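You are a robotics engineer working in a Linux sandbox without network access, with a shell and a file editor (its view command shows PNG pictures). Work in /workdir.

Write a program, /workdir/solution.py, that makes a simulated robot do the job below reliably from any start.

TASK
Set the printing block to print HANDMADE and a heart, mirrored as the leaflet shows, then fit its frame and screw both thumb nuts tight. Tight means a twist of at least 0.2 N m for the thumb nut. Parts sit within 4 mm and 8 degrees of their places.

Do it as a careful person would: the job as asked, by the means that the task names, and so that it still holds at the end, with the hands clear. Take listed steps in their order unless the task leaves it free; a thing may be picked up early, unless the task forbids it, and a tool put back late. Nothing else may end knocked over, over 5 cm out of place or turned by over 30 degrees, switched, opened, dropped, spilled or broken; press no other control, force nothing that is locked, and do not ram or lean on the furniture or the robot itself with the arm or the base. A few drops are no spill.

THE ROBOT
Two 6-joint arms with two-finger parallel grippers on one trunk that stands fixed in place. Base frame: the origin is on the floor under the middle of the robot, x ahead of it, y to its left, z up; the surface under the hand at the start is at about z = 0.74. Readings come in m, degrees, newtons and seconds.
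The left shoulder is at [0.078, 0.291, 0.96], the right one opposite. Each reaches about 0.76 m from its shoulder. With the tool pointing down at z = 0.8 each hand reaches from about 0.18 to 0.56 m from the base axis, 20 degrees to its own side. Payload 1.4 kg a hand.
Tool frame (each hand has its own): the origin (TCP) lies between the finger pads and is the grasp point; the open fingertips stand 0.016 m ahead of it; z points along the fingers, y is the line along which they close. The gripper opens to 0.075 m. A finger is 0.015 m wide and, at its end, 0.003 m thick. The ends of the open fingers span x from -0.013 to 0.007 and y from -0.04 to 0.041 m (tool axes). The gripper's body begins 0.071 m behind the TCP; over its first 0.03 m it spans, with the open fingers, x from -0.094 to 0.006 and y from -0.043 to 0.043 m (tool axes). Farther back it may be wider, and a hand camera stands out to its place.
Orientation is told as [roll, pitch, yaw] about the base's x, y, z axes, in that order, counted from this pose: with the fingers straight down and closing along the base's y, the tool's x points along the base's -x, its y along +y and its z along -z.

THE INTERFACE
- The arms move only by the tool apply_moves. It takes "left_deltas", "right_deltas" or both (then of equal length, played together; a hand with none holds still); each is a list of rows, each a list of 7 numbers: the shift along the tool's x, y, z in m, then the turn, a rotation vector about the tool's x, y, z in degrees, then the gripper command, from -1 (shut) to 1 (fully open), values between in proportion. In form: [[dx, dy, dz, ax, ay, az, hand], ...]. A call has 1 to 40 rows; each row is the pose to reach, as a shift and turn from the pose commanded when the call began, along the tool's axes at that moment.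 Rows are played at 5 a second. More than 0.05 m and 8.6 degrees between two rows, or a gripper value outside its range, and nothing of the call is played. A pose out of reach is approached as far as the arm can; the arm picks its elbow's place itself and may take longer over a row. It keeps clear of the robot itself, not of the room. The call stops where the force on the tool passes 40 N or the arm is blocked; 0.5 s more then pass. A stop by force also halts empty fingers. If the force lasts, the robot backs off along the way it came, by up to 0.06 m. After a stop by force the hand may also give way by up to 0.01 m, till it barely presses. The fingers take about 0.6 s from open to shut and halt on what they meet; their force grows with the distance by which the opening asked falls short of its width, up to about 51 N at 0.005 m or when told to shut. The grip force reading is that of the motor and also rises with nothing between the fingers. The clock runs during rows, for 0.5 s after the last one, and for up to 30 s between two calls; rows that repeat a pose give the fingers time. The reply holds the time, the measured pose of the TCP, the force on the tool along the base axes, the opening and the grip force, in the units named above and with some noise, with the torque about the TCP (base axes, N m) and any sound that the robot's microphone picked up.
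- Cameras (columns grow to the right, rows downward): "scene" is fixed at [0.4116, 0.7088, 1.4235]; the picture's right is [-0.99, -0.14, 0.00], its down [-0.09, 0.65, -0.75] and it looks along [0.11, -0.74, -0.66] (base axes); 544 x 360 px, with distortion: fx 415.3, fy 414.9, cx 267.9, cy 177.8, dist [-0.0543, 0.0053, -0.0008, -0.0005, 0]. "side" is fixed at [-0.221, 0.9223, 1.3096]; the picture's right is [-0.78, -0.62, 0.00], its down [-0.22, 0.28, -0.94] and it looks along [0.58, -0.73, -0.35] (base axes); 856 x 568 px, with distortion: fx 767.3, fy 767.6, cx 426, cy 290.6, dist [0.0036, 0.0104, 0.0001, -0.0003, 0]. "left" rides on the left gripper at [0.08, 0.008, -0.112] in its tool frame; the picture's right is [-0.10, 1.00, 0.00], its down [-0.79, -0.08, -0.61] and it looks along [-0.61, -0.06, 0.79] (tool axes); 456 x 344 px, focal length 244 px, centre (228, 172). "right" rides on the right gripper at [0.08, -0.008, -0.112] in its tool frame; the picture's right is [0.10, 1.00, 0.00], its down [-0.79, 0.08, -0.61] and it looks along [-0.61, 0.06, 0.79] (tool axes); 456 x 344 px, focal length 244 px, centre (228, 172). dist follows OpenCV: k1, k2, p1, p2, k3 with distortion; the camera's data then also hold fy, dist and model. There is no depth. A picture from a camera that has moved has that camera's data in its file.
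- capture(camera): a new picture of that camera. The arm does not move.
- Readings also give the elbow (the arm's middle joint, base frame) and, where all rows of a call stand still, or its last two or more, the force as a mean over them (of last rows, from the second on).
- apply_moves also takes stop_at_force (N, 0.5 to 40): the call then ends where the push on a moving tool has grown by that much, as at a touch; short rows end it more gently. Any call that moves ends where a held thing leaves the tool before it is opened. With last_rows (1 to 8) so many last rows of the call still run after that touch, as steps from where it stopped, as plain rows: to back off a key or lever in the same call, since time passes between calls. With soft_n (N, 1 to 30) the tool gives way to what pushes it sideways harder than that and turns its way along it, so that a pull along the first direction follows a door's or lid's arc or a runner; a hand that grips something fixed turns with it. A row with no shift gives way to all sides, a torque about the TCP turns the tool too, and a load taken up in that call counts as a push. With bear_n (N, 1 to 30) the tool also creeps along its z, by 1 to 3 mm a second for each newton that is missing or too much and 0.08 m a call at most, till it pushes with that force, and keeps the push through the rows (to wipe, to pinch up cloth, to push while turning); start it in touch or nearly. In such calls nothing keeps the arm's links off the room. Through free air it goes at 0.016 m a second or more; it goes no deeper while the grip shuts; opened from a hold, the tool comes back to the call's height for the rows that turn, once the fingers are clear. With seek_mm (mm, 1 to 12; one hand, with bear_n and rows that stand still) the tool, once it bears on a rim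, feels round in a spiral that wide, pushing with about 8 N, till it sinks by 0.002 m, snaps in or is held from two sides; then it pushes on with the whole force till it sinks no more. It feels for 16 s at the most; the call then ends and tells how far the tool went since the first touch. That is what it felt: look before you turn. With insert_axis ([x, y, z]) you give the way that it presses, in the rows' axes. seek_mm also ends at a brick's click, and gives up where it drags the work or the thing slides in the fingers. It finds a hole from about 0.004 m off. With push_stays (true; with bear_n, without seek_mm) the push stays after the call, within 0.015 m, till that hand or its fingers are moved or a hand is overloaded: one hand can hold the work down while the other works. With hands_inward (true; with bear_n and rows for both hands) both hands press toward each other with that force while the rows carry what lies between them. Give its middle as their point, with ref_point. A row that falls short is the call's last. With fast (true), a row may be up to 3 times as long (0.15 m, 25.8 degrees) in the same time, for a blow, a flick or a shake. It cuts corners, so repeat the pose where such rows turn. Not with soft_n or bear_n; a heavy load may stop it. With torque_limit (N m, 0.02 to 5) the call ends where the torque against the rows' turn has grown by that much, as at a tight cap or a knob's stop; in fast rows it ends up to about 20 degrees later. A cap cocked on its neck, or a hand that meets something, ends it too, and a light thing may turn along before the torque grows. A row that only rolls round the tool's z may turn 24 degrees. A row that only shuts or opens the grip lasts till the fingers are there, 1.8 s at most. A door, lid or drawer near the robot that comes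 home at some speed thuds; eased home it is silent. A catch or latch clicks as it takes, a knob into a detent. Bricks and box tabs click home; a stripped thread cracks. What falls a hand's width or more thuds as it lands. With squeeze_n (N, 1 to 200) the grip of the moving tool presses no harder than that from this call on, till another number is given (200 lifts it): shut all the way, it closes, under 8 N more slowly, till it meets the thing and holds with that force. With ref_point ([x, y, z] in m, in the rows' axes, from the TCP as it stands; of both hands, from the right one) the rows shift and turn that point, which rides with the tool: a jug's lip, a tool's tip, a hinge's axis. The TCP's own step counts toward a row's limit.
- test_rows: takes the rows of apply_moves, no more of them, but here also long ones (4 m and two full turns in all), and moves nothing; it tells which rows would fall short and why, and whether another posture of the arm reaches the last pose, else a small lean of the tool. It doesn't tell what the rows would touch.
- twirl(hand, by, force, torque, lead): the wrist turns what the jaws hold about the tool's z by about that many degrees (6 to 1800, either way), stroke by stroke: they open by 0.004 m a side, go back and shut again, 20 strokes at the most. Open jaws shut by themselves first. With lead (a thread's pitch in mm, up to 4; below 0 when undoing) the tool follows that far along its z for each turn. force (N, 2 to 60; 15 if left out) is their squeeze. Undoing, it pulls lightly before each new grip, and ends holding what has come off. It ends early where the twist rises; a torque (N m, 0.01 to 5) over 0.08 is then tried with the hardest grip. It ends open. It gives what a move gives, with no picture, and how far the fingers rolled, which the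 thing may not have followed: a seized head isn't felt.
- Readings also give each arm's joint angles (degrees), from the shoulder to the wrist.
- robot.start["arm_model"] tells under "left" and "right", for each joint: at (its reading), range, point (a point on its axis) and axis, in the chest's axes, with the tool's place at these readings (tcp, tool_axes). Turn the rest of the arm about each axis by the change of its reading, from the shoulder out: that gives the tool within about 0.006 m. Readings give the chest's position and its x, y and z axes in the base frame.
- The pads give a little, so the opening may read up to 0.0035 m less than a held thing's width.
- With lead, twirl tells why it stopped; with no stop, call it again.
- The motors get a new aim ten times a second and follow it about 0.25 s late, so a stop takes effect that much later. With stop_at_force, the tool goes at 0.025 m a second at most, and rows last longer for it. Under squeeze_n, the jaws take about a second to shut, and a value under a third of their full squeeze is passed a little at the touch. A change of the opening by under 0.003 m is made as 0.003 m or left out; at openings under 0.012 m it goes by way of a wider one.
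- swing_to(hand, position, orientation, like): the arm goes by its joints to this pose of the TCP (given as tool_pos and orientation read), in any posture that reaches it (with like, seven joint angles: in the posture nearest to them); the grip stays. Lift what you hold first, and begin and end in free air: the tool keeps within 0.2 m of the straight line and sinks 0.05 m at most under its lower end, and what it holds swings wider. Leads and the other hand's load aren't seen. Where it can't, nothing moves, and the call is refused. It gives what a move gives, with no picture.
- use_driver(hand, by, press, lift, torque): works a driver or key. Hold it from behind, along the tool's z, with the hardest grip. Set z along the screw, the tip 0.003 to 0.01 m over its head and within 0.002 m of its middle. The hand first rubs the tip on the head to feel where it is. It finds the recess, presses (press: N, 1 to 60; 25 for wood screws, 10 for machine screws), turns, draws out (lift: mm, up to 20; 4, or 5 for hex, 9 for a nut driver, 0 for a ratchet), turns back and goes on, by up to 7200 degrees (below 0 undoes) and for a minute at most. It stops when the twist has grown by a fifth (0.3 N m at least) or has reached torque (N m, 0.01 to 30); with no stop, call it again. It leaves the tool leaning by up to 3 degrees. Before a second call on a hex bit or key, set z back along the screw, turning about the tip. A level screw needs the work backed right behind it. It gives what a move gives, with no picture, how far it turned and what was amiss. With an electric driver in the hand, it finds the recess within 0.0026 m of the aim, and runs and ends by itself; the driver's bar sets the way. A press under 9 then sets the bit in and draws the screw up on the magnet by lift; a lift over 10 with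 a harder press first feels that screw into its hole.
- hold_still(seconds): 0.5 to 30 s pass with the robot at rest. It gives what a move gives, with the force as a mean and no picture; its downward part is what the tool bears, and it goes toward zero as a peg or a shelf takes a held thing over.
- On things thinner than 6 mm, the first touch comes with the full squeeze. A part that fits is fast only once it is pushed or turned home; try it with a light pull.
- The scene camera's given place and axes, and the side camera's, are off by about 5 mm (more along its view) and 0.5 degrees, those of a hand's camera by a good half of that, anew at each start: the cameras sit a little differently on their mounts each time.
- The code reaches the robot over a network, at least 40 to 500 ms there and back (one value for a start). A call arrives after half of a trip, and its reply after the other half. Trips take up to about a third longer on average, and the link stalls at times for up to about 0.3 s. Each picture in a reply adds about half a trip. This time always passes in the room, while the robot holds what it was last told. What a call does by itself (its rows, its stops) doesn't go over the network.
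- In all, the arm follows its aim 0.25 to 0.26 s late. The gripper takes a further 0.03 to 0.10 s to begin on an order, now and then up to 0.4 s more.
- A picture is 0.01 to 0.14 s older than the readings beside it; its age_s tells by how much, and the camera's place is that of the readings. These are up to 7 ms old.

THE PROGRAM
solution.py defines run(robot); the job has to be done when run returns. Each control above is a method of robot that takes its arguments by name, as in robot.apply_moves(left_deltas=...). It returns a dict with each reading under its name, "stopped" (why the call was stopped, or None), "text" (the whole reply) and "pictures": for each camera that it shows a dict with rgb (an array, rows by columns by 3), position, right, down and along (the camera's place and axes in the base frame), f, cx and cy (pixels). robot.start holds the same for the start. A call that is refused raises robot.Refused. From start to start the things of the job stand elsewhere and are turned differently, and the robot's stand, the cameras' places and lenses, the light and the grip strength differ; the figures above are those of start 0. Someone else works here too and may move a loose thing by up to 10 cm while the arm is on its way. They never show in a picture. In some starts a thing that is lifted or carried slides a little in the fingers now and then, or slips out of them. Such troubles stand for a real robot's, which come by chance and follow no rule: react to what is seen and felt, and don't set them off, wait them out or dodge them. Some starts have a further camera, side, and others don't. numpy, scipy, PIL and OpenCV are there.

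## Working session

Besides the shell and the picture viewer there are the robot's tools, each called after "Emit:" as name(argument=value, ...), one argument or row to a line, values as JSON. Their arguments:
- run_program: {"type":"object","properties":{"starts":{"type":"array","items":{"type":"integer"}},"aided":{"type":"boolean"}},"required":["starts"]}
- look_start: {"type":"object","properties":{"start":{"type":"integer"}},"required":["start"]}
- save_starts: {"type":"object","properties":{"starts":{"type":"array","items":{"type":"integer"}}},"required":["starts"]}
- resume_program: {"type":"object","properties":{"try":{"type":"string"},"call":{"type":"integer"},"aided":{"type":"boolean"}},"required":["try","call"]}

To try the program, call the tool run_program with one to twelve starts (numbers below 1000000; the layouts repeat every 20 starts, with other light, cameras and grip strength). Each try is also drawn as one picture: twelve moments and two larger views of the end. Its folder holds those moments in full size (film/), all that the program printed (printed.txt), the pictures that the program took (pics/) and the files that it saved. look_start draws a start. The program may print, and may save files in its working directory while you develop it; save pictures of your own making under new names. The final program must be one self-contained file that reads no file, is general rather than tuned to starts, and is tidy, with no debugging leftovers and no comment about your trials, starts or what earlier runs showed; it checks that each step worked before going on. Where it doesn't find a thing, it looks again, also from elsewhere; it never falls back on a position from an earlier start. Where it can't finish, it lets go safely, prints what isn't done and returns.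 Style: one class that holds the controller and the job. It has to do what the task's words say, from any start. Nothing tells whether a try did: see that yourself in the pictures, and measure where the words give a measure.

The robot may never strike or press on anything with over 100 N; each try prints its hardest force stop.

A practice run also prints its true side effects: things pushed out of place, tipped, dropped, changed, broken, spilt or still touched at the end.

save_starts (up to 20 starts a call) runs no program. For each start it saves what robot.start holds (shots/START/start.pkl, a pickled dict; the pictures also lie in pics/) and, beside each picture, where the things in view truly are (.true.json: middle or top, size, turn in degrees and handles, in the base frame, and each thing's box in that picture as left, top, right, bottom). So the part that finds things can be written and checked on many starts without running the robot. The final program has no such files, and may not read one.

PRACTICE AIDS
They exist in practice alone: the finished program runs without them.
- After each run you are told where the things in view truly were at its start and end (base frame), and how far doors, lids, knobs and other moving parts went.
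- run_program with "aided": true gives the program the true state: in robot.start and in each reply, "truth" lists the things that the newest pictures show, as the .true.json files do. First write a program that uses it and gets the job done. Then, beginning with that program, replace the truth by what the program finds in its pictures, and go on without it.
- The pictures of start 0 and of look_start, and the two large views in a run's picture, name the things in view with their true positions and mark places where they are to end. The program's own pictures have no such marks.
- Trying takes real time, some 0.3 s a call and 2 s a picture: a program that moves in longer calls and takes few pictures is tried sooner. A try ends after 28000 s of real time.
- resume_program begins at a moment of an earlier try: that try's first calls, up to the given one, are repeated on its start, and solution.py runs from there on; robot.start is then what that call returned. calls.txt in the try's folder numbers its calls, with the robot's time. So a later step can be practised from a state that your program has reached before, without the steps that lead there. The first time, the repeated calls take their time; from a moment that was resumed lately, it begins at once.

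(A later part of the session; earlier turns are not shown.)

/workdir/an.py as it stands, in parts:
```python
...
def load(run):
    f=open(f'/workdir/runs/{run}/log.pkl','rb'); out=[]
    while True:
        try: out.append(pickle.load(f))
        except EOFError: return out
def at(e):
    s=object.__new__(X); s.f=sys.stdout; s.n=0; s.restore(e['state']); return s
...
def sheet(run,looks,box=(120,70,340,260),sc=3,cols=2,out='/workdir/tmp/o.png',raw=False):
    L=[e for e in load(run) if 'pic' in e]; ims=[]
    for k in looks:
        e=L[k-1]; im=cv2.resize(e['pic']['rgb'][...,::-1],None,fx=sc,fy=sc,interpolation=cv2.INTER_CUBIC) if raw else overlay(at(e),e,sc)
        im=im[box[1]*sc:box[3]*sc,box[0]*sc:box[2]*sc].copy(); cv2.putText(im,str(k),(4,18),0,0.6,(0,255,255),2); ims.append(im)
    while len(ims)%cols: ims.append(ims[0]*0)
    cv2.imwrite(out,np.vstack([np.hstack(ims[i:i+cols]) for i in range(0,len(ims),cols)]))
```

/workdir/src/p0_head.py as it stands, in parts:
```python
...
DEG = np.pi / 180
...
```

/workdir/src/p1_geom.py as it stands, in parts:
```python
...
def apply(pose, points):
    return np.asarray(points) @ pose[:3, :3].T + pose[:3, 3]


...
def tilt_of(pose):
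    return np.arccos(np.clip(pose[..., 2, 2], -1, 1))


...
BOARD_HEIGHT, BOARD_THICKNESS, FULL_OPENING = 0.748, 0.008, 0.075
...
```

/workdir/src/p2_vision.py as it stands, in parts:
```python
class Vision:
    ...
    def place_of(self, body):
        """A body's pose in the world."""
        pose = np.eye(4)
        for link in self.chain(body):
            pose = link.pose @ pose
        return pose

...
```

View /workdir/runs/022_start2/film.png

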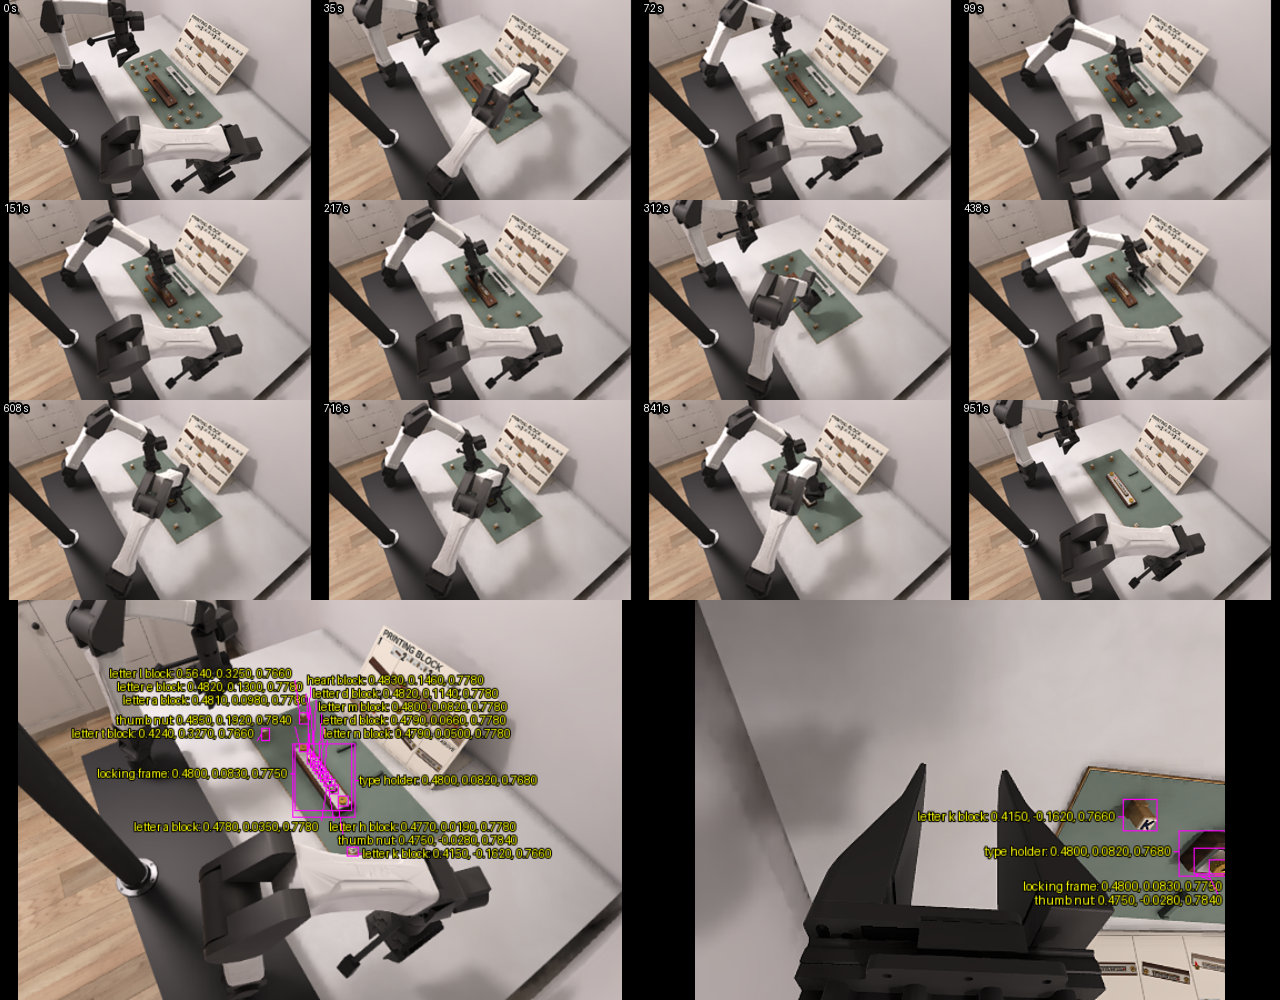

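View /workdir/runs/022_start4/film.png

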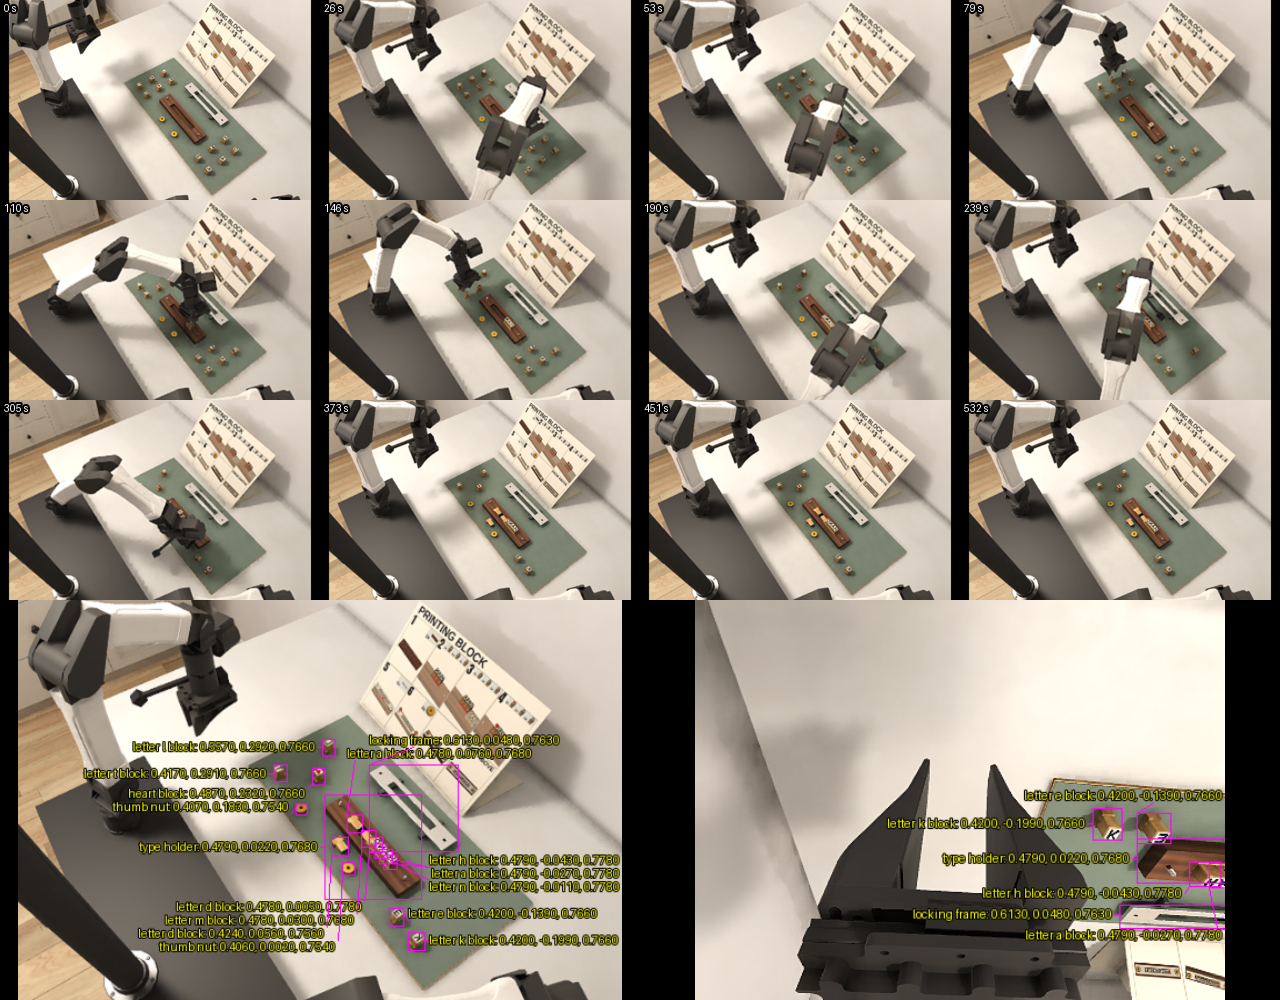

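```bash
cd /workdir && awk '$1>=59 && $1<=160' runs/022_start4/trace.txt | cut -c1-230; cat an.py
```

```text
59 look 18 l True 196 0.94 inn [-0.3 -0.2 -0.1  0.   0.1 -0. ] 0.1s  
59 STEP set the D in place 4 t141 wall 145
59 PLAN block D left psi -85 slant 25 tilt -0 cost 0.00 None 0.1s
60   move l 14 t146 miss [ 0.4 -0.3  0.4  0.  -0.2  0.1] open 31.1 F [ 5. -1. -0.] Tz 0.03  
61 look 19 l True 257 0.91 inn [-0.9 -0.6  0.1 -0.1  0.  -0.1] 0.3s  [('nut', None, 7, 0.43, False)]
62   move l 6 t148 miss [ 0.1 -0.6 -1.1  0.   0.1 -0. ] open 31.1 F [-5.  0.  1.] Tz 0.02  
63   move l 2 t150 miss [ 0.3 -0.5 -1.1  0.   0.1 -0. ] open 17.0 F [-1. -1.  1.] Tz 0.0  
64   move l 6 t152 miss [ 1.1  0.5  0.1  0.  -0.   0. ] open 17.0 F [-0. -0. -3.] Tz 0.02  
65   move l 13 t156 miss [-0.2 -0.6  0.4  0.1  0.   0.1] open 17.0 F [-6.  4.  1.] Tz -0.05  
66 look 20 l True 245 0.91 inn [ 0.1  0.4  0.2  0.1 -0.   0. ] 0.3s ('held', 20, 0.65, array([ 2.6,  0.1, -0.9,  0.2,  6.2, -0. ])) 
67   move l 6 t159 miss [-0.7  0.6 -0.3  0.   0.   0.1] open 17.0 F [ 6. -4. -2.] Tz 0.03  
68 look 21 l True 251 0.91 inn [ 0.5 -0.8  0.2 -0.  -0.1 -0.1] 0.3s ('held', 15, 0.67, array([-2.9, -0. , -0.1,  0.3, -6.9, -0. ])) 
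69   move l 35 t167 miss [ 2.9 -0.9  1.4 -0.2 -1.   0.1] open 17.0 F [-6.  3.  0.] Tz 0.05  
70   move l 7 t170 miss [ 0.4 -0.9  1.3 -0.2 -0.5  0.1] open 17.0 F [-8.  3.  1.] Tz 0.1  
71   move l 2 t171 miss [ 0.5 -1.3  1.9 -0.2 -0.5  0.1] open 31.1 F [-0. -0. -0.] Tz 0.0  
72   move l 6 t174 miss [-0.6  1.  -0.4 -0.1 -0.1  0.2] open 31.1 F [ 0. -0. -3.] Tz 0.05  
73 look 22 l True 198 0.98 inn [-0.5  0.  -0.3  0.1  0.  -0. ] 0.1s  
73 STEP set the M in place 5 t174 wall 187
73 PLAN block M right psi 86 slant 25 tilt 0 cost 0.00 None 0.1s
74   move l 27 t180 miss [ 1.3  0.4  0.3  0.  -0.2 -0. ] open 31.1 F [ 4.  1. -1.] Tz -0.06  
75   move r 24 t186 miss [ 2.2 -1.4 -0.2 -0.3 -0.2 -0.1] open 31.1 F [-5. -1.  2.] Tz -0.07  
76 look 23 r True 285 0.87 inn [-0.  -0.1  0.   0.1  0.1  0. ] 0.7s  [('block', 'E', 29, 0.55, False)]
77   move r 6 t189 miss [-0.2 -0.3 -1.6 -0.2  0.1  0.2] open 31.1 F [ 0. -1.  1.] Tz 0.06  
78   move r 2 t190 miss [-0.4  0.1 -1.6 -0.2  0.1  0.1] open 31.1 F [ 2. -1.  1.] Tz 0.05  
79   move r 2 t192 miss [-0.4 -1.1 -1.7 -0.2  0.2 -0.1] open 31.1 F [4. 1. 0.] Tz 0.05  
80   move r 2 t193 miss [-0.3 -0.5 -1.6 -0.2  0.2  0. ] open 31.1 F [-0.  0. -0.] Tz 0.05  
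81   move r 2 t195 miss [ 0.6 -0.1 -1.  -0.1  0.1 -0. ] open 17.0 F [4. 0. 1.] Tz 0.03  
82   move r 6 t197 miss [ 1.3 -1.7  1.3 -0.  -0.2 -0.2] open 17.0 F [ 0.  0. -4.] Tz -0.02  
83   move r 14 t201 miss [-0.2  1.7  4.8  0.7 -0.4 -0.1] open 17.0 F [0. 0. 3.] Tz 0.07  
84 look 24 r True 224 0.89 inn [-0.6  0.4  0.3 -0.1 -0.   0.1] 0.8s ('held', 26, 0.62, array([ 1. ,  0.2, -1.7, -0. ,  0.4,  0.2])) [('nut', None, 8, 0.0, True)]
85   move r 5 t204 miss [-1.2 -0.4  1.2 -0.2  0.1  0. ] open 17.0 F [ 6.  5. -2.] Tz 0.0  
86 look 25 r True 193 0.91 inn [ 1.2 -0.  -0.2  0.1 -0.1 -0.1] 1.1s ('held', 21, 0.48, array([ 2.8, -0.2,  0.7,  0.2,  7.2,  0.1])) [('nut', None, 0, 0.0, True), ('block', 'M', 21, 0.48, False)]
87   move r 35 t213 miss [ 3.3  1.2  1.3  0.4 -0.7  0.1] open 17.0 F [-6. -5.  2.] Tz -0.05  
88   move r 7 t216 miss [ 0.8  0.9  0.1  0.3 -0.   0.1] open 17.0 F [-8. -5.  0.] Tz -0.11  
89   move r 2 t217 miss [ 1.   1.   0.5  0.4 -0.1 -0. ] open 31.1 F [-1.  1.  1.] Tz 0.02  
90   move r 6 t219 miss [ 0.4  0.2  0.4  0.4 -0.1  0.1] open 31.1 F [ 4.  2. -2.] Tz -0.03  
91 look 26 r True 183 0.94 inn [-0.6 -0.  -0.2 -0.2  0.1 -0. ] 1.0s  [('nut', None, 0, 0.0, True)]
91 STEP set the A in place 6 t219 wall 239
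91 PLAN block A right psi 92 slant 25 tilt 0 cost 0.00 None 0.1s
92   move r 15 t225 miss [-3.1 -0.7 -0.8 -0.1  0.6  0. ] open 31.1 F [-7. -0.  1.] Tz -0.03  
93 look 27 r True 277 0.84 inn [ 0.2  0.1 -0.1  0.3  0.   0.1] 0.4s  [('nut', None, 0, 0.0, True), ('block', 'E', 26, 0.46, False)]
94   move r 6 t228 miss [ 2.4  0.6  0.2 -0.  -0.3  0.2] open 31.1 F [ 0. -1.  2.] Tz 0.01  
95   move r 2 t229 miss [ 1.3  0.2 -0.4 -0.  -0.2  0.1] open 31.1 F [-1.  0.  1.] Tz 0.04  
96   move r 2 t230 miss [ 1.2  0.1 -0.4 -0.  -0.2  0.1] open 31.1 F [-1. -0.  1.] Tz 0.05  
97   move r 2 t232 miss [ 0.5 -0.1 -1.3 -0.3  0.  -0.2] open 17.0 F [ 4. -0.  3.] Tz 0.04  
98   move r 6 t234 miss [-0.8 -0.5  0.7 -0.2  0.2 -0.5] open 17.0 F [ 0.  0. -3.] Tz 0.05  
99   move r 18 t239 miss [ 0.5  1.3  3.1  0.1 -0.1  0. ] open 17.0 F [-2. -4.  1.] Tz 0.05  
100 look 28 r True 213 0.9 inn [-0.1 -0.4  0.1 -0.1  0.   0.1] 0.5s ('held', 26, 0.58, array([-0.1,  0.2, -0.3, -0.1,  1.1,  0.2])) [('nut', None, 0, 0.0, True), ('block', 'A', 26, 0.58, False)]
101   move r 5 t242 miss [-2.3  7.2  2.6  1.8  0.1  0.9] open 17.0 F [3. 7. 1.] Tz 0.01  
102   move r 2 t243 miss [ 1.7  5.1  4.7  1.2 -0.6  0.4] open 17.0 F [-4. -2.  2.] Tz -0.05  
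103   move r 2 t244 miss [ 2.7  4.1  4.9  1.1 -0.6  0.2] open 17.0 F [-6. -3.  1.] Tz 0.0  
104   move r 2 t245 miss [ 2.6  4.5  3.2  1.3 -0.8  0.2] open 17.0 F [-4. -0.  2.] Tz -0.02  
105 look 29 r True 195 0.89 inn [-2.   3.1  1.7  0.3 -0.   0.5] 0.5s ('held', 25, 0.44, array([ 0.5, -0.2, -0.2,  0.3,  1. , -0.1])) [('nut', None, 0, 0.0, True), ('block', 'A', 25, 0.44, False), ('block', 'M', 10, 0.0, False)]
106   move r 28 t253 miss [ 1.  -4.9 -2.3 -0.9 -0.4 -0.5] open 17.0 F [-6. -4.  3.] Tz 0.02  
107   move r 7 t255 miss [-1.3 -3.3 -1.1 -0.1  0.3 -0.2] open 17.0 F [-8. -3.  6.] Tz -0.01  
108   move r 2 t258 miss [-1.9 -1.2  1.2  0.2  0.2 -0. ] open 31.1 F [-0.  0.  1.] Tz -0.01  
109   move r 6 t260 miss [ -3.9 -12.   -6.5   0.4  -0.   -0.4] open 31.1 F [-0.  0. -2.] Tz -0.08  
110 look 30 r True 162 0.88 inn [ 1.  -1.5 -1.3 -0.2  0.1 -0.2] 0.8s  [('block', 'A', 10, 0.0, False), ('block', 'D', 10, 0.0, False), ('nut', None, 0, 0.0, True), ('block', 'N', 10, 0.0, False), ('block', 'M', 10, 0.0, False)]
110 STEP set the D in place 7 t260 wall 311
110 PLAN block D right psi 87 slant 25 tilt 0 cost 0.00 [ -55. -119.    0.    0.   -0.   90.] 0.2s
111   move r 17 t265 miss [-6.1 -7.9 -3.9 -0.1  0.1 -0.5] open 31.1 F [-2.  0.  1.] Tz -0.02  
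112 look 31 r True 134 0.75 inn [ 0.5 -0.   0.1  0.2  0.  -0. ] 1.7s  [('nut', None, 0, 0.0, True), ('block', 'K', 29, 0.59, False)]
113   move r 6 t270 miss [ 0.  -3.2 -1.6  0.  -0.6 -0. ] open 31.1 F [-0. -1.  2.] Tz 0.07  
114   move r 2 t271 miss [ 0.1 -1.6 -1.8 -0.1 -0.5 -0.2] open 31.1 F [-9. -1.  1.] Tz 0.03  
115   move r 2 t272 miss [ 1.3 -2.  -1.  -0.1 -0.3 -0.2] open 31.1 F [-9. -0.  0.] Tz 0.0  
116   move r 2 t273 miss [-0.3 -0.9 -1.6 -0.1 -0.  -0.2] open 31.1 F [4. 1. 0.] Tz -0.02  
117   move r 2 t275 miss [-0.2  0.1 -1.4 -0.2 -0.  -0.1] open 17.4 F [3. 0. 2.] Tz 0.08  
118   move r 6 t277 miss [-1.8 -0.1  0.2 -0.3  0.6 -0. ] open 17.4 F [ 1. -1. -3.] Tz 0.03  
119   move r 27 t284 miss [-1.9  0.8  0.4  0.2 -0.1  0.1] open 17.4 F [-3. -3.  2.] Tz 0.06  
120 look 32 r True 244 0.79 inn [ 0.  -0.8 -0.7 -0.2  0.1 -0.2] 2.2s ('held', 13, 0.92, array([-0.1,  0.1,  0.1,  0.3,  0.4,  0.3])) [('block', 'K', 26, 0.58, False)]
121   move r 5 t288 miss [-1.2  1.4  1.2  0.1  0.3  0.1] open 17.4 F [-1.  0.  3.] Tz -0.07  
122   move r 2 t290 miss [-0.4  1.1  1.5  0.1  0.2 -0. ] open 31.4 F [-0. -0. -0.] Tz -0.01  
123   move r 6 t292 miss [0.3 0.3 1.4 0.2 0.  0.3] open 31.4 F [-0.  0. -4.] Tz -0.05  
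124 look 33 r True 301 0.82 inn [-0.8  1.1 -0.2 -0.  -0.   0.2] 0.1s  
124 STEP set the D in place 7 t292 wall 341
124 PLAN block D left psi -1 slant 40 tilt 0 cost 0.00 None 0.1s
125   move r 22 t298 miss [-1.   0.8  0.6  0.2  0.3 -0.1] open 31.4 F [-1.  1. -2.] Tz -0.06  
126   move l 31 t305 miss [-1.6 -0.9  0.5 -0.  -0.1 -0.3] open 31.1 F [0. 0. 2.] Tz -0.1  
127 look 34 l True 222 0.84 inn [ 1.9  1.1  0.2  0.2  0.1 -0.1] 0.7s  
128   move l 6 t308 miss [-2.1  0.2 -1.   0.   0.2 -0.2] open 31.1 F [-0. -0.  3.] Tz -0.07  
129   move l 2 t310 miss [-0.9 -0.7 -1.5 -0.1  0.1 -0.2] open 31.1 F [-4.  6.  2.] Tz -0.03  
130   move l 2 t311 miss [ 0.  -0.8 -1.  -0.1 -0.  -0. ] open 31.1 F [-1.  3.  1.] Tz -0.08  
131   move l 2 t312 miss [ 0.4 -0.3 -1.  -0.1 -0.  -0. ] open 31.1 F [1. 0. 0.] Tz -0.02  
132   move l 2 t314 miss [ 1.6 -0.2 -0.1 -0.1 -0.3  0.4] open 17.4 F [-1.  1.  1.] Tz -0.03  
133   move l 6 t316 miss [ 0.7  1.1  3.   0.1 -0.1  0.3] open 17.4 F [ 0. -0. -3.] Tz 0.0  
134   move l 28 t323 miss [ 0.8 -0.3  0.1 -0.   0.1  0.1] open 17.4 F [-6.  1.  1.] Tz 0.08  
135 look 35 l True 234 0.91 inn [ 0.2 -0.4  0.1  0.   0.2 -0.1] 0.3s ('held', 12, 0.67, array([ 1.7,  0. , -0.9,  0.1,  7.7, -0. ])) 
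136   move l 6 t325 miss [-3.3 -9.4 10.  -3.1  0.6 -1.9] open 17.4 F [-4.  1. 12.] Tz 0.04  
137   move l 2 t327 miss [-2.6 -9.6  9.1 -3.5  0.3 -2. ] open 17.4 F [-5.  0. 14.] Tz 0.06  
138   move l 2 t328 miss [ -2.4 -10.6   8.7  -3.3   0.   -2. ] open 17.4 F [-8.  2. 13.] Tz -0.08  
139   move l 2 t329 miss [ -2.2 -10.3   7.6  -3.3   0.   -2. ] open 17.4 F [-7.  1. 17.] Tz -0.06  
140 look 36 l True 191 0.8 inn [-0.4 -1.9  4.5 -0.9  0.  -0. ] 1.1s ('held', 11, 0.64, array([-0.5, -0.1, -7.4, -0.3,  5.1, -0.2])) 
141   move l 31 t338 miss [  2.1 -13.9  19.7  -6.   -0.7  -1.5] open 17.4 F [-7. -5. 21.] Tz 0.08  
142   move l 6 t340 miss [ 5.7 13.7 -9.4  4.2 -0.8  3.1] open 17.4 F [-0. -3. -2.] Tz 0.02  
143 look 37 l True 176 0.82 inn [-0.5 -0.3 -1.6  0.4  0.1  0. ] 0.3s ('held', 6, 0.5, array([-3.8,  0. , -8.2, -0. ,  3.5,  0. ])) [('block', 'D', 6, 0.5, False)]
143 TROUBLE the fingers would catch the next block
143 STEP set the D in place 7 t340 wall 408
144   move l 6 t343 miss [  4.2  16.  -14.1   5.9  -0.6   3.4] open 17.4 F [ 0.  0. -4.] Tz -0.02  
145   move l 6 t346 miss [ 4.5 11.7 -8.   3.5 -0.8  2.3] open 17.4 F [-3. -0.  3.] Tz 0.0  
146 look 38 l True 61 0.61 inn [ 0.   1.2 -1.6  0.2 -0.   0.2] 0.7s ('held', 5, 0.6, array([ 1.8, -0. , -1.9, -0. ,  0.9,  0. ])) 
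147   move l 3 t348 miss [ 1.7  6.  -5.1  2.   0.1  1.1] open 17.4 F [-0.  0.  2.] Tz -0.01  
148   move l 2 t350 miss [ 1.4  5.6 -5.   1.8  0.2  1.2] open 31.4 F [-1.  0.  2.] Tz 0.01  
149   move l 6 t352 miss [ 1.   4.1 -4.3  1.7 -0.3  1. ] open 31.4 F [-1. -0. -3.] Tz -0.03  
150 look 39 l True 142 0.64 inn [ 0.5 -0.2  0.1  0.1  0.   0.2] 1.3s  [('holder', None, 63, 0.59, False), ('block', 'D', 16, 0.25, False)]
150 PLAN block D left psi -89 slant 25 tilt 0 cost 0.00 None 0.1s
151   move l 10 t356 miss [ 0.4  2.2 -2.8  1.1  0.1  0.3] open 31.4 F [-4.  2.  0.] Tz 0.01  
152 look 40 l True 219 0.71 inn [ 0.2  0.2 -0.4  0.   0.   0.2] 0.7s  [('block', 'A', 10, 0.0, False), ('nut', None, 16, 0.0, True), ('block', 'D', 35, 0.29, False)]
153 look 41 l True 202 0.76 inn [ 0.  0. -0. -0. -0. -0.] 0.6s  [('block', 'A', 10, 0.0, False), ('nut', None, 0, 0.0, True), ('block', 'D', 35, 0.26, False)]
153 TROUBLE the block is not seen where it should be
153 STEP set the D in place 7 t356 wall 437
153 PLAN block D left psi -90 slant 40 tilt 0 cost 0.00 None 0.1s
154   move l 5 t361 miss [-0.   1.6 -1.4  0.7  0.4  0.8] open 31.4 F [ 5. -1. -2.] Tz 0.07  
155 look 42 l True 185 0.74 inn [-0.2 -0.2 -0.1  0.  -0.1 -0. ] 0.6s  [('nut', None, 0, 0.0, True), ('block', 'D', 35, 0.34, False)]
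156 look 43 l True 186 0.74 inn [-0.   0.   0.1 -0.  -0.  -0. ] 0.6s  [('nut', None, 0, 0.0, True), ('block', 'D', 35, 0.34, False)]
156 TROUBLE the block is not seen where it should be
156 STEP set the D in place 7 t361 wall 442
156 PLAN block D left psi -90 slant 25 tilt 0 cost 0.00 None 0.1s
157   move l 5 t365 miss [ 0.7 -0.5 -1.   0.  -0.1  0.1] open 31.4 F [-5.  3.  1.] Tz -0.07  
158 look 44 l True 206 0.78 inn [-0.6  0.5 -0.2  0.2  0.1  0.1] 0.6s  [('block', 'A', 10, 0.0, False), ('nut', None, 0, 0.0, True), ('block', 'D', 35, 0.29, False)]
159 look 45 l True 206 0.79 inn [ 0.  0. -0.  0. -0.  0.] 0.6s  [('block', 'A', 10, 0.0, False), ('nut', None, 0, 0.0, True), ('block', 'D', 35, 0.31, False)]
159 TROUBLE the block is not seen where it should be
159 STEP set the D in place 7 t365 wall 446
160   move l 25 t373 miss [-0.5  0.4  1.4 -0.  -0.1 -0.1] open 31.4 F [5. 2. 0.] Tz -0.08  
"""an.py: helpers for reading a try's log"""
import sys,io,builtins
exec(open('/workdir/solution.py').read())
np.set_printoptions(precision=1,suppress=True,linewidth=220,legacy='1.25')
def load(run):
    f=open(f'/workdir/runs/{run}/log.pkl','rb'); out=[]
    while True:
        try: out.append(pickle.load(f))
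        except EOFError: return out
def at(e):
    s=object.__new__(X); s.f=sys.stdout; s.n=0; s.restore(e['state']); return s
def view_of(s,e):
    arm=s.arms[e['arm']=='right']; return s.make_view(e['pic'],arm.hand,arm.mount)
def overlay(s,e,sc=3):
    v=view_of(s,e); B=s.scene(); E=s.visible_edges(v,B); s.find_edges(v,E,3)
    im=cv2.resize(v.rgb.clip(0,255).astype(np.uint8)[...,::-1],None,fx=sc,fy=sc,interpolation=cv2.INTER_CUBIC)
    for m,a,f,r in zip(E.middle,E.along,E.found,E.offset):
        c=(255,0,0) if not f else (0,255,0) if abs(r)<0.8 else (0,0,255)
        cv2.line(im,tuple((((m-a*0.3+0.5)*sc-0.5)*16).round().astype(int)),tuple((((m+a*0.3+0.5)*sc-0.5)*16).round().astype(int)),c,1,cv2.LINE_AA,4)
    return im
def sheet(run,looks,box=(120,70,340,260),sc=3,cols=2,out='/workdir/tmp/o.png',raw=False):
    L=[e for e in load(run) if 'pic' in e]; ims=[]
    for k in looks:
        e=L[k-1]; im=cv2.resize(e['pic']['rgb'][...,::-1],None,fx=sc,fy=sc,interpolation=cv2.INTER_CUBIC) if raw else overlay(at(e),e,sc)
        im=im[box[1]*sc:box[3]*sc,box[0]*sc:box[2]*sc].copy(); cv2.putText(im,str(k),(4,18),0,0.6,(0,255,255),2); ims.append(im)
    while len(ims)%cols: ims.append(ims[0]*0)
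    cv2.imwrite(out,np.vstack([np.hstack(ims[i:i+cols]) for i in range(0,len(ims),cols)]))
```

```bash
cd /workdir && python3 -c "
exec(open('an.py').read())
sheet('022_start4',[24,25,26,28,29,30],box=(110,60,340,250),sc=3,cols=3,raw=True)
L=[e for e in load('022_start4') if 'pic' in e]
for k in (22,24,25,26,28,29,30):
    e=L[k-1]; print(k,[(t['name'][:10],np.round(t['centre'],4).tolist(),t['tilt'],t['yaw']) for t in e['truth'] if abs(t['centre'][0]-0.478)<0.02 and abs(t['centre'][1]-0.03)<0.1])
"
```

```text
22 [('type holde', [0.478, 0.046, 0.768], 0, -90.0), ('letter h b', [0.479, -0.018, 0.778], 0, -90.0), ('letter a b', [0.479, -0.002, 0.778], 0, -90.0), ('letter n b', [0.479, 0.014, 0.778], 0, -90.0), ('letter d b', [0.479, 0.03, 0.778], 0, -90.0)]
24 [('type holde', [0.478, 0.046, 0.768], 0, -90.0), ('letter h b', [0.479, -0.018, 0.778], 0, -90.0), ('letter a b', [0.479, -0.002, 0.778], 0, -90.0), ('letter n b', [0.479, 0.014, 0.778], 0, -90.0), ('letter d b', [0.479, 0.03, 0.778], 0, -90.0), ('letter m b', [0.476, 0.052, 0.833], 10, -90.0)]
25 [('type holde', [0.478, 0.046, 0.768], 0, -90.0), ('letter h b', [0.479, -0.018, 0.778], 0, -90.0), ('letter a b', [0.479, -0.002, 0.778], 0, -89.0), ('letter n b', [0.479, 0.014, 0.778], 0, -89.0), ('letter d b', [0.479, 0.029, 0.778], 0, -89.0), ('letter m b', [0.477, 0.05, 0.799], 15, -90.0)]
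26 [('type holde', [0.478, 0.046, 0.768], 0, -90.0), ('letter h b', [0.479, -0.018, 0.778], 0, -89.0), ('letter a b', [0.479, -0.002, 0.778], 0, -89.0), ('letter n b', [0.479, 0.014, 0.778], 0, -89.0), ('letter d b', [0.478, 0.03, 0.778], 0, -89.0), ('letter m b', [0.478, 0.049, 0.778], 0, -89.0)]
28 [('type holde', [0.478, 0.046, 0.768], 0, -90.0), ('letter h b', [0.479, -0.018, 0.778], 0, -89.0), ('letter a b', [0.479, -0.002, 0.778], 0, -89.0), ('letter n b', [0.479, 0.014, 0.778], 0, -89.0), ('letter d b', [0.478, 0.03, 0.778], 0, -89.0), ('letter m b', [0.478, 0.049, 0.778], 0, -89.0), ('letter a b', [0.477, 0.069, 0.831], 10, -90.0)]
29 [('type holde', [0.479, 0.046, 0.767], 0, -90.0), ('letter h b', [0.479, -0.019, 0.778], 0, -90.0), ('letter a b', [0.479, -0.003, 0.778], 0, -90.0), ('letter n b', [0.478, 0.013, 0.778], 2, -90.0), ('letter d b', [0.479, 0.029, 0.778], 0, -90.0), ('letter m b', [0.479, 0.055, 0.774], 61, -90.0), ('letter a b', [0.477, 0.076, 0.803], 16, -89.0)]
30 [('type holde', [0.478, 0.021, 0.768], 0, -89.0), ('letter h b', [0.479, -0.043, 0.778], 0, -89.0), ('letter a b', [0.478, -0.027, 0.778], 0, -89.0), ('letter n b', [0.478, -0.011, 0.778], 0, -90.0), ('letter d b', [0.478, 0.004, 0.778], 0, -90.0), ('letter m b', [0.478, 0.031, 0.768], 90, 92.0), ('letter a b', [0.478, 0.059, 0.778], 0, -90.0)]
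```

View /workdir/tmp/o.png

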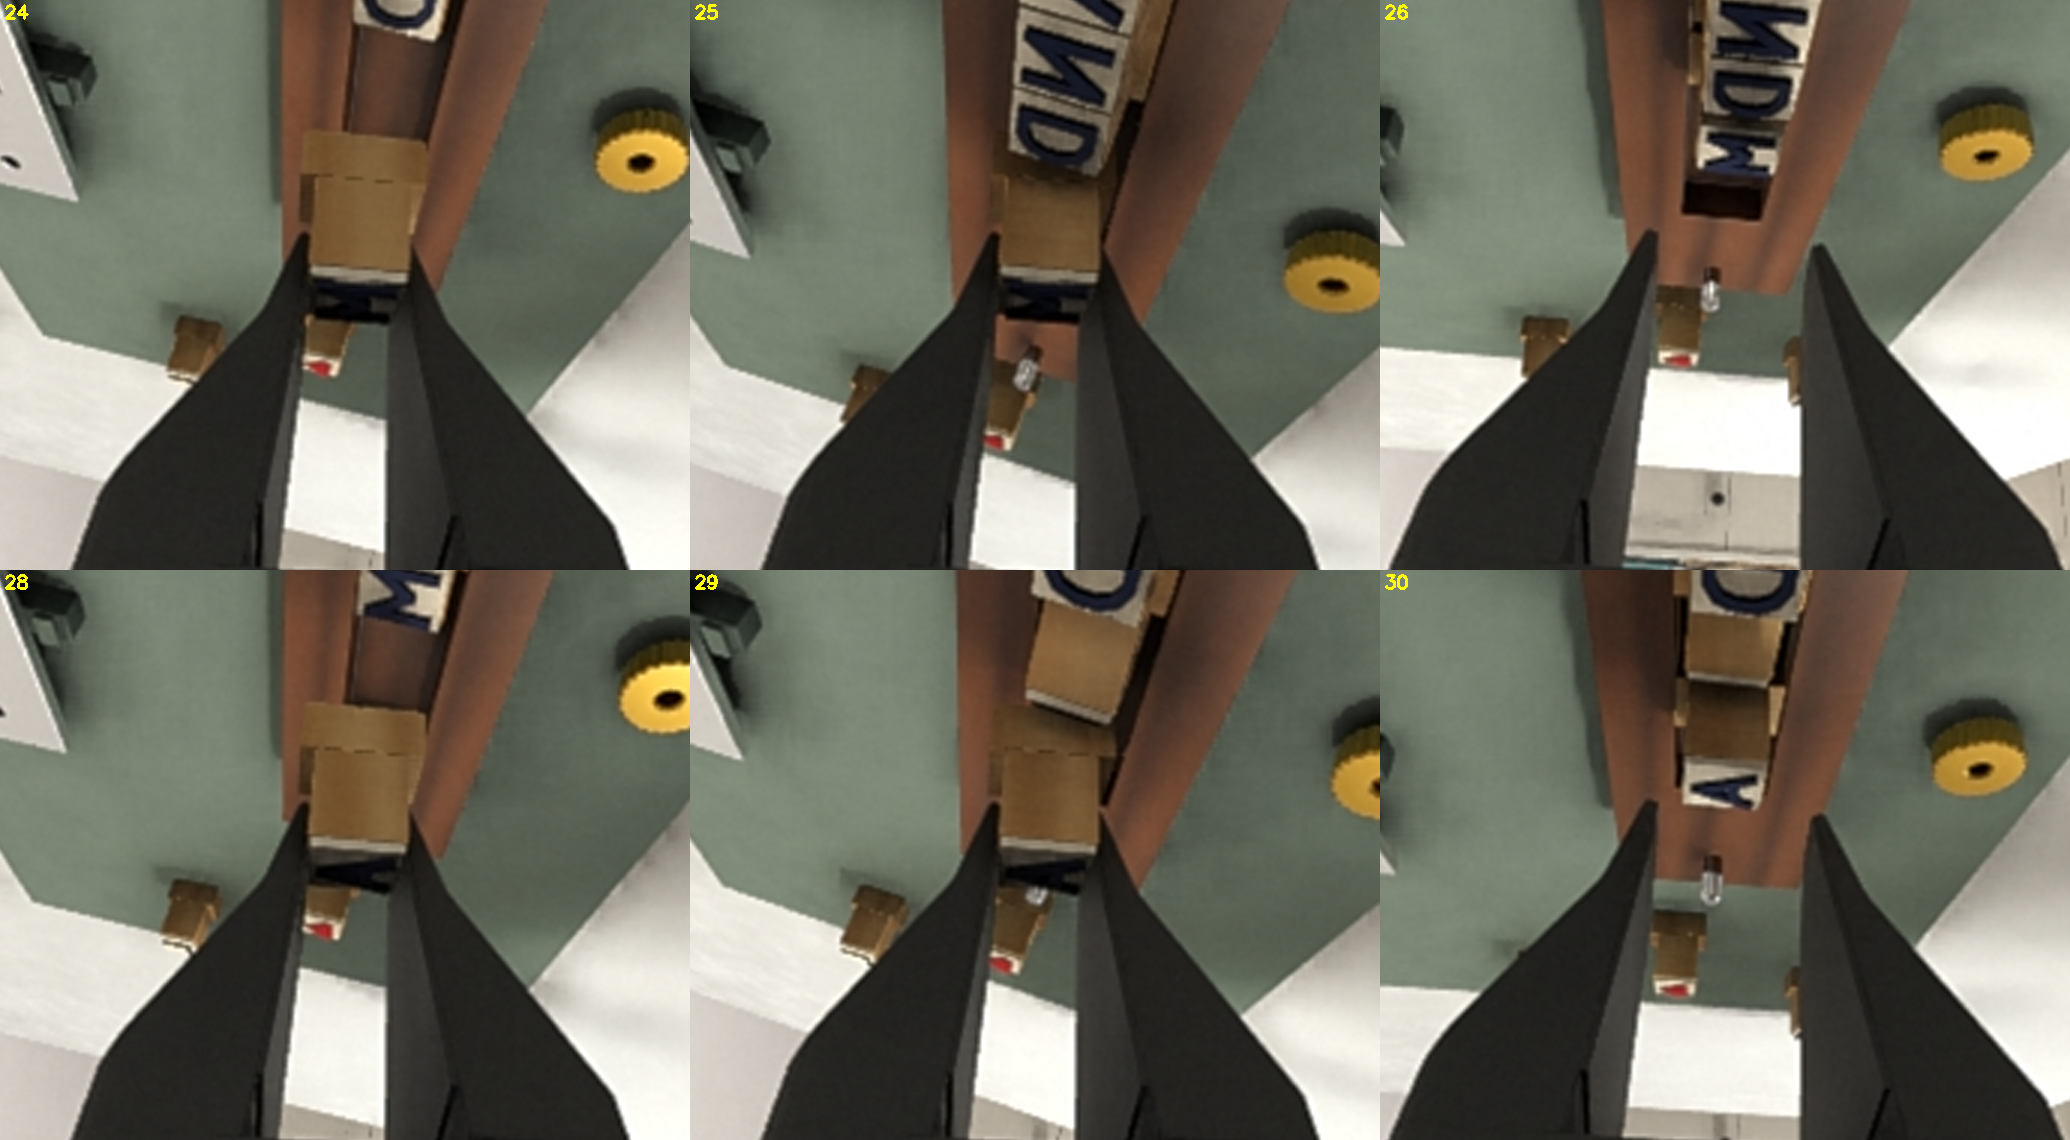

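```bash
cd /workdir && cat > t13.py <<'E'
exec(open('an.py').read())
for run in sys.argv[1:]:
    L=[e for e in load(run) if 'pic' in e]
    for k,e in enumerate(L):
        s=at(e); arm=s.arms[e['arm']=='right']; b=arm.held
        if not b or b.kind!='block': continue
        T=e['truth']; h=[t for t in T if 'holder' in t['name']]
        if not h: continue
        P=s.place_of(b); c=apply(P,[0,0,0.018]); hc=s.holder.pose[:3,3]
        t=min([t for t in T if 'block' in t['name']],key=lambda t:np.linalg.norm(np.array(t['centre'])-c-[0,0,BOARD_HEIGHT]))
        d=(c-hc)-(np.array(t['centre'])-np.r_[h[0]['centre'][:2],BOARD_HEIGHT])
        print(run,k+1,e['n'],e['arm'][0],b.letter,'err',d*1e3,'est tilt xy',np.arcsin(P[:2,2])/DEG,'%.1f'%(tilt_of(P)/DEG),'true',t['tilt'],b.shown,round(b.agreement,2))
print(t)
E
python3 t13.py 022_start2 022_start4
python3 -c "
exec(open('an.py').read())
sheet('022_start4',[20,21,24,25,28,35],box=(180,90,280,200),sc=7,cols=3)"
```

```text
022_start2 8 24 r H err [-0.4  1.5  0.5] est tilt xy [-10.    3.8] 10.8 true 10 23 0.74
022_start2 9 26 r H err [-1.2  0.9  0.1] est tilt xy [-14.9   0. ] 14.9 true 15 26 0.85
022_start2 12 42 l A err [-0.1 -1.4  0.8] est tilt xy [-10.6  -1.6] 10.8 true 10 15 0.73
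022_start2 13 44 l A err [-0.2  0.   0.8] est tilt xy [-14.6   0.7] 14.6 true 15 14 0.79
022_start2 16 59 l N err [-0.8  1.2  1.8] est tilt xy [-10.6   0.7] 10.6 true 12 20 0.8
022_start2 17 61 l N err [-1.1  2.1  2.3] est tilt xy [-15.   0.] 15.0 true 16 19 0.79
022_start2 20 73 l D err [-0.8 -0.2  1. ] est tilt xy [-9.8 -0.2] 9.8 true 10 18 0.72
022_start2 21 75 l D err [-0.1  0.2  1.4] est tilt xy [-14.9   0.9] 14.9 true 15 15 0.67
022_start2 24 89 l M err [-0.1 -0.4  0.8] est tilt xy [-10.2  -3. ] 10.6 true 11 16 0.81
022_start2 25 91 l M err [-0.1  0.3  0.3] est tilt xy [-14.6   0.3] 14.6 true 16 17 0.59
022_start2 28 106 l A err [-0.  -1.5 -0.1] est tilt xy [-9.9 -4.3] 10.8 true 10 17 0.65
022_start2 29 108 l A err [ 0.1 -0.6  0.6] est tilt xy [-14.9   1.1] 14.9 true 16 17 0.76
022_start2 32 123 r D err [-1.6  0.3  1.3] est tilt xy [-0.3  0.8] 0.8 true 0 19 0.79
022_start2 35 135 l D err [-0.1  0.2 -0.7] est tilt xy [-9.1 -2.5] 9.4 true 9 16 0.44
022_start2 36 137 l D err [-0.1 -1.4 -0.3] est tilt xy [-14.6  -2.1] 14.7 true 15 16 0.81
022_start2 39 150 r E err [-0.2  0.3  0.6] est tilt xy [-0.   0.3] 0.3 true 0 15 0.93
022_start2 42 162 l E err [0.2 0.3 0.8] est tilt xy [-9.5  0.3] 9.5 true 10 21 0.52
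022_start2 43 165 l E err [-0.6  1.2  1.5] est tilt xy [-0.2  1. ] 1.1 true 1 22 0.59
022_start2 46 176 l E err [ 0.1 -0.6  1. ] est tilt xy [-9.9  0.7] 10.0 true 10 19 0.84
022_start2 47 179 l E err [-0.5  0.2  0.9] est tilt xy [-14.7  -0.2] 14.7 true 15 18 0.72
022_start2 50 193 l heart err [0.5 0.7 1.3] est tilt xy [-9.3 -0. ] 9.3 true 10 18 0.72
022_start2 51 195 l heart err [-0.1  1.5  1.3] est tilt xy [-14.7   1.4] 14.8 true 16 16 0.88
022_start4 8 21 r H err [-0.8 -0.1  0.5] est tilt xy [-10.9   1.2] 11.0 true 11 26 0.54
022_start4 9 23 r H err [-1.7  0.5  0.7] est tilt xy [-14.8  -0.1] 14.8 true 15 25 0.52
022_start4 12 38 l A err [0.4 0.1 1.4] est tilt xy [-9.8 -0. ] 9.8 true 10 19 0.58
022_start4 13 40 l A err [-0.1  0.2  1.4] est tilt xy [-14.6   0.2] 14.6 true 15 18 0.72
022_start4 16 52 l N err [ 0.8  0.6 -0.8] est tilt xy [-10.   -6.6] 12.1 true 11 22 0.64
022_start4 17 54 l N err [ 0.  -0.3 -0.9] est tilt xy [-14.9   0.7] 14.9 true 16 20 0.65
022_start4 20 66 l D err [ 1.1  0.6 -0.1] est tilt xy [-9.7 -6.5] 11.7 true 10 20 0.65
022_start4 21 68 l D err [0.3 0.6 0.7] est tilt xy [-14.7   6.9] 16.3 true 16 15 0.67
022_start4 24 84 r M err [-0.3 -1.2  0.8] est tilt xy [-10.3  -0.1] 10.3 true 10 26 0.62
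022_start4 25 86 r M err [-0.4 -0.3 -1.5] est tilt xy [-15.1   7.4] 16.8 true 15 21 0.48
022_start4 28 100 r A err [-0.   0.1  0.1] est tilt xy [-9.9  1. ] 10.0 true 10 26 0.58
022_start4 29 105 r A err [ 0.6 -0.5  0.2] est tilt xy [-16.1  -0.7] 16.1 true 16 25 0.44
022_start4 32 120 r D err [-1.2 -0.1  0.7] est tilt xy [0.4 0.2] 0.4 true 0 13 0.92
022_start4 35 135 l D err [ 0.7 -1.1 -0.7] est tilt xy [-9.5 -7.7] 12.3 true 10 12 0.67
022_start4 36 140 l D err [-0.2 -0.1  2.8] est tilt xy [-15.   -0.5] 15.0 true 19 11 0.64
022_start4 37 143 l D err [ 0.1 -0.9  2.7] est tilt xy [-4.3 -8.3] 9.4 true 40 6 0.5
022_start4 38 146 l D err [-0.   3.9  1.9] est tilt xy [-0.7 -4.7] 4.7 true 36 5 0.6
{'name': 'letter d block', 'centre': [0.428, 0.078, 0.774], 'size': [0.016, 0.024, 0.036], 'yaw': -86.0, 'tilt': 36, 'foot_top_z': [0.755, 0.793]}
```

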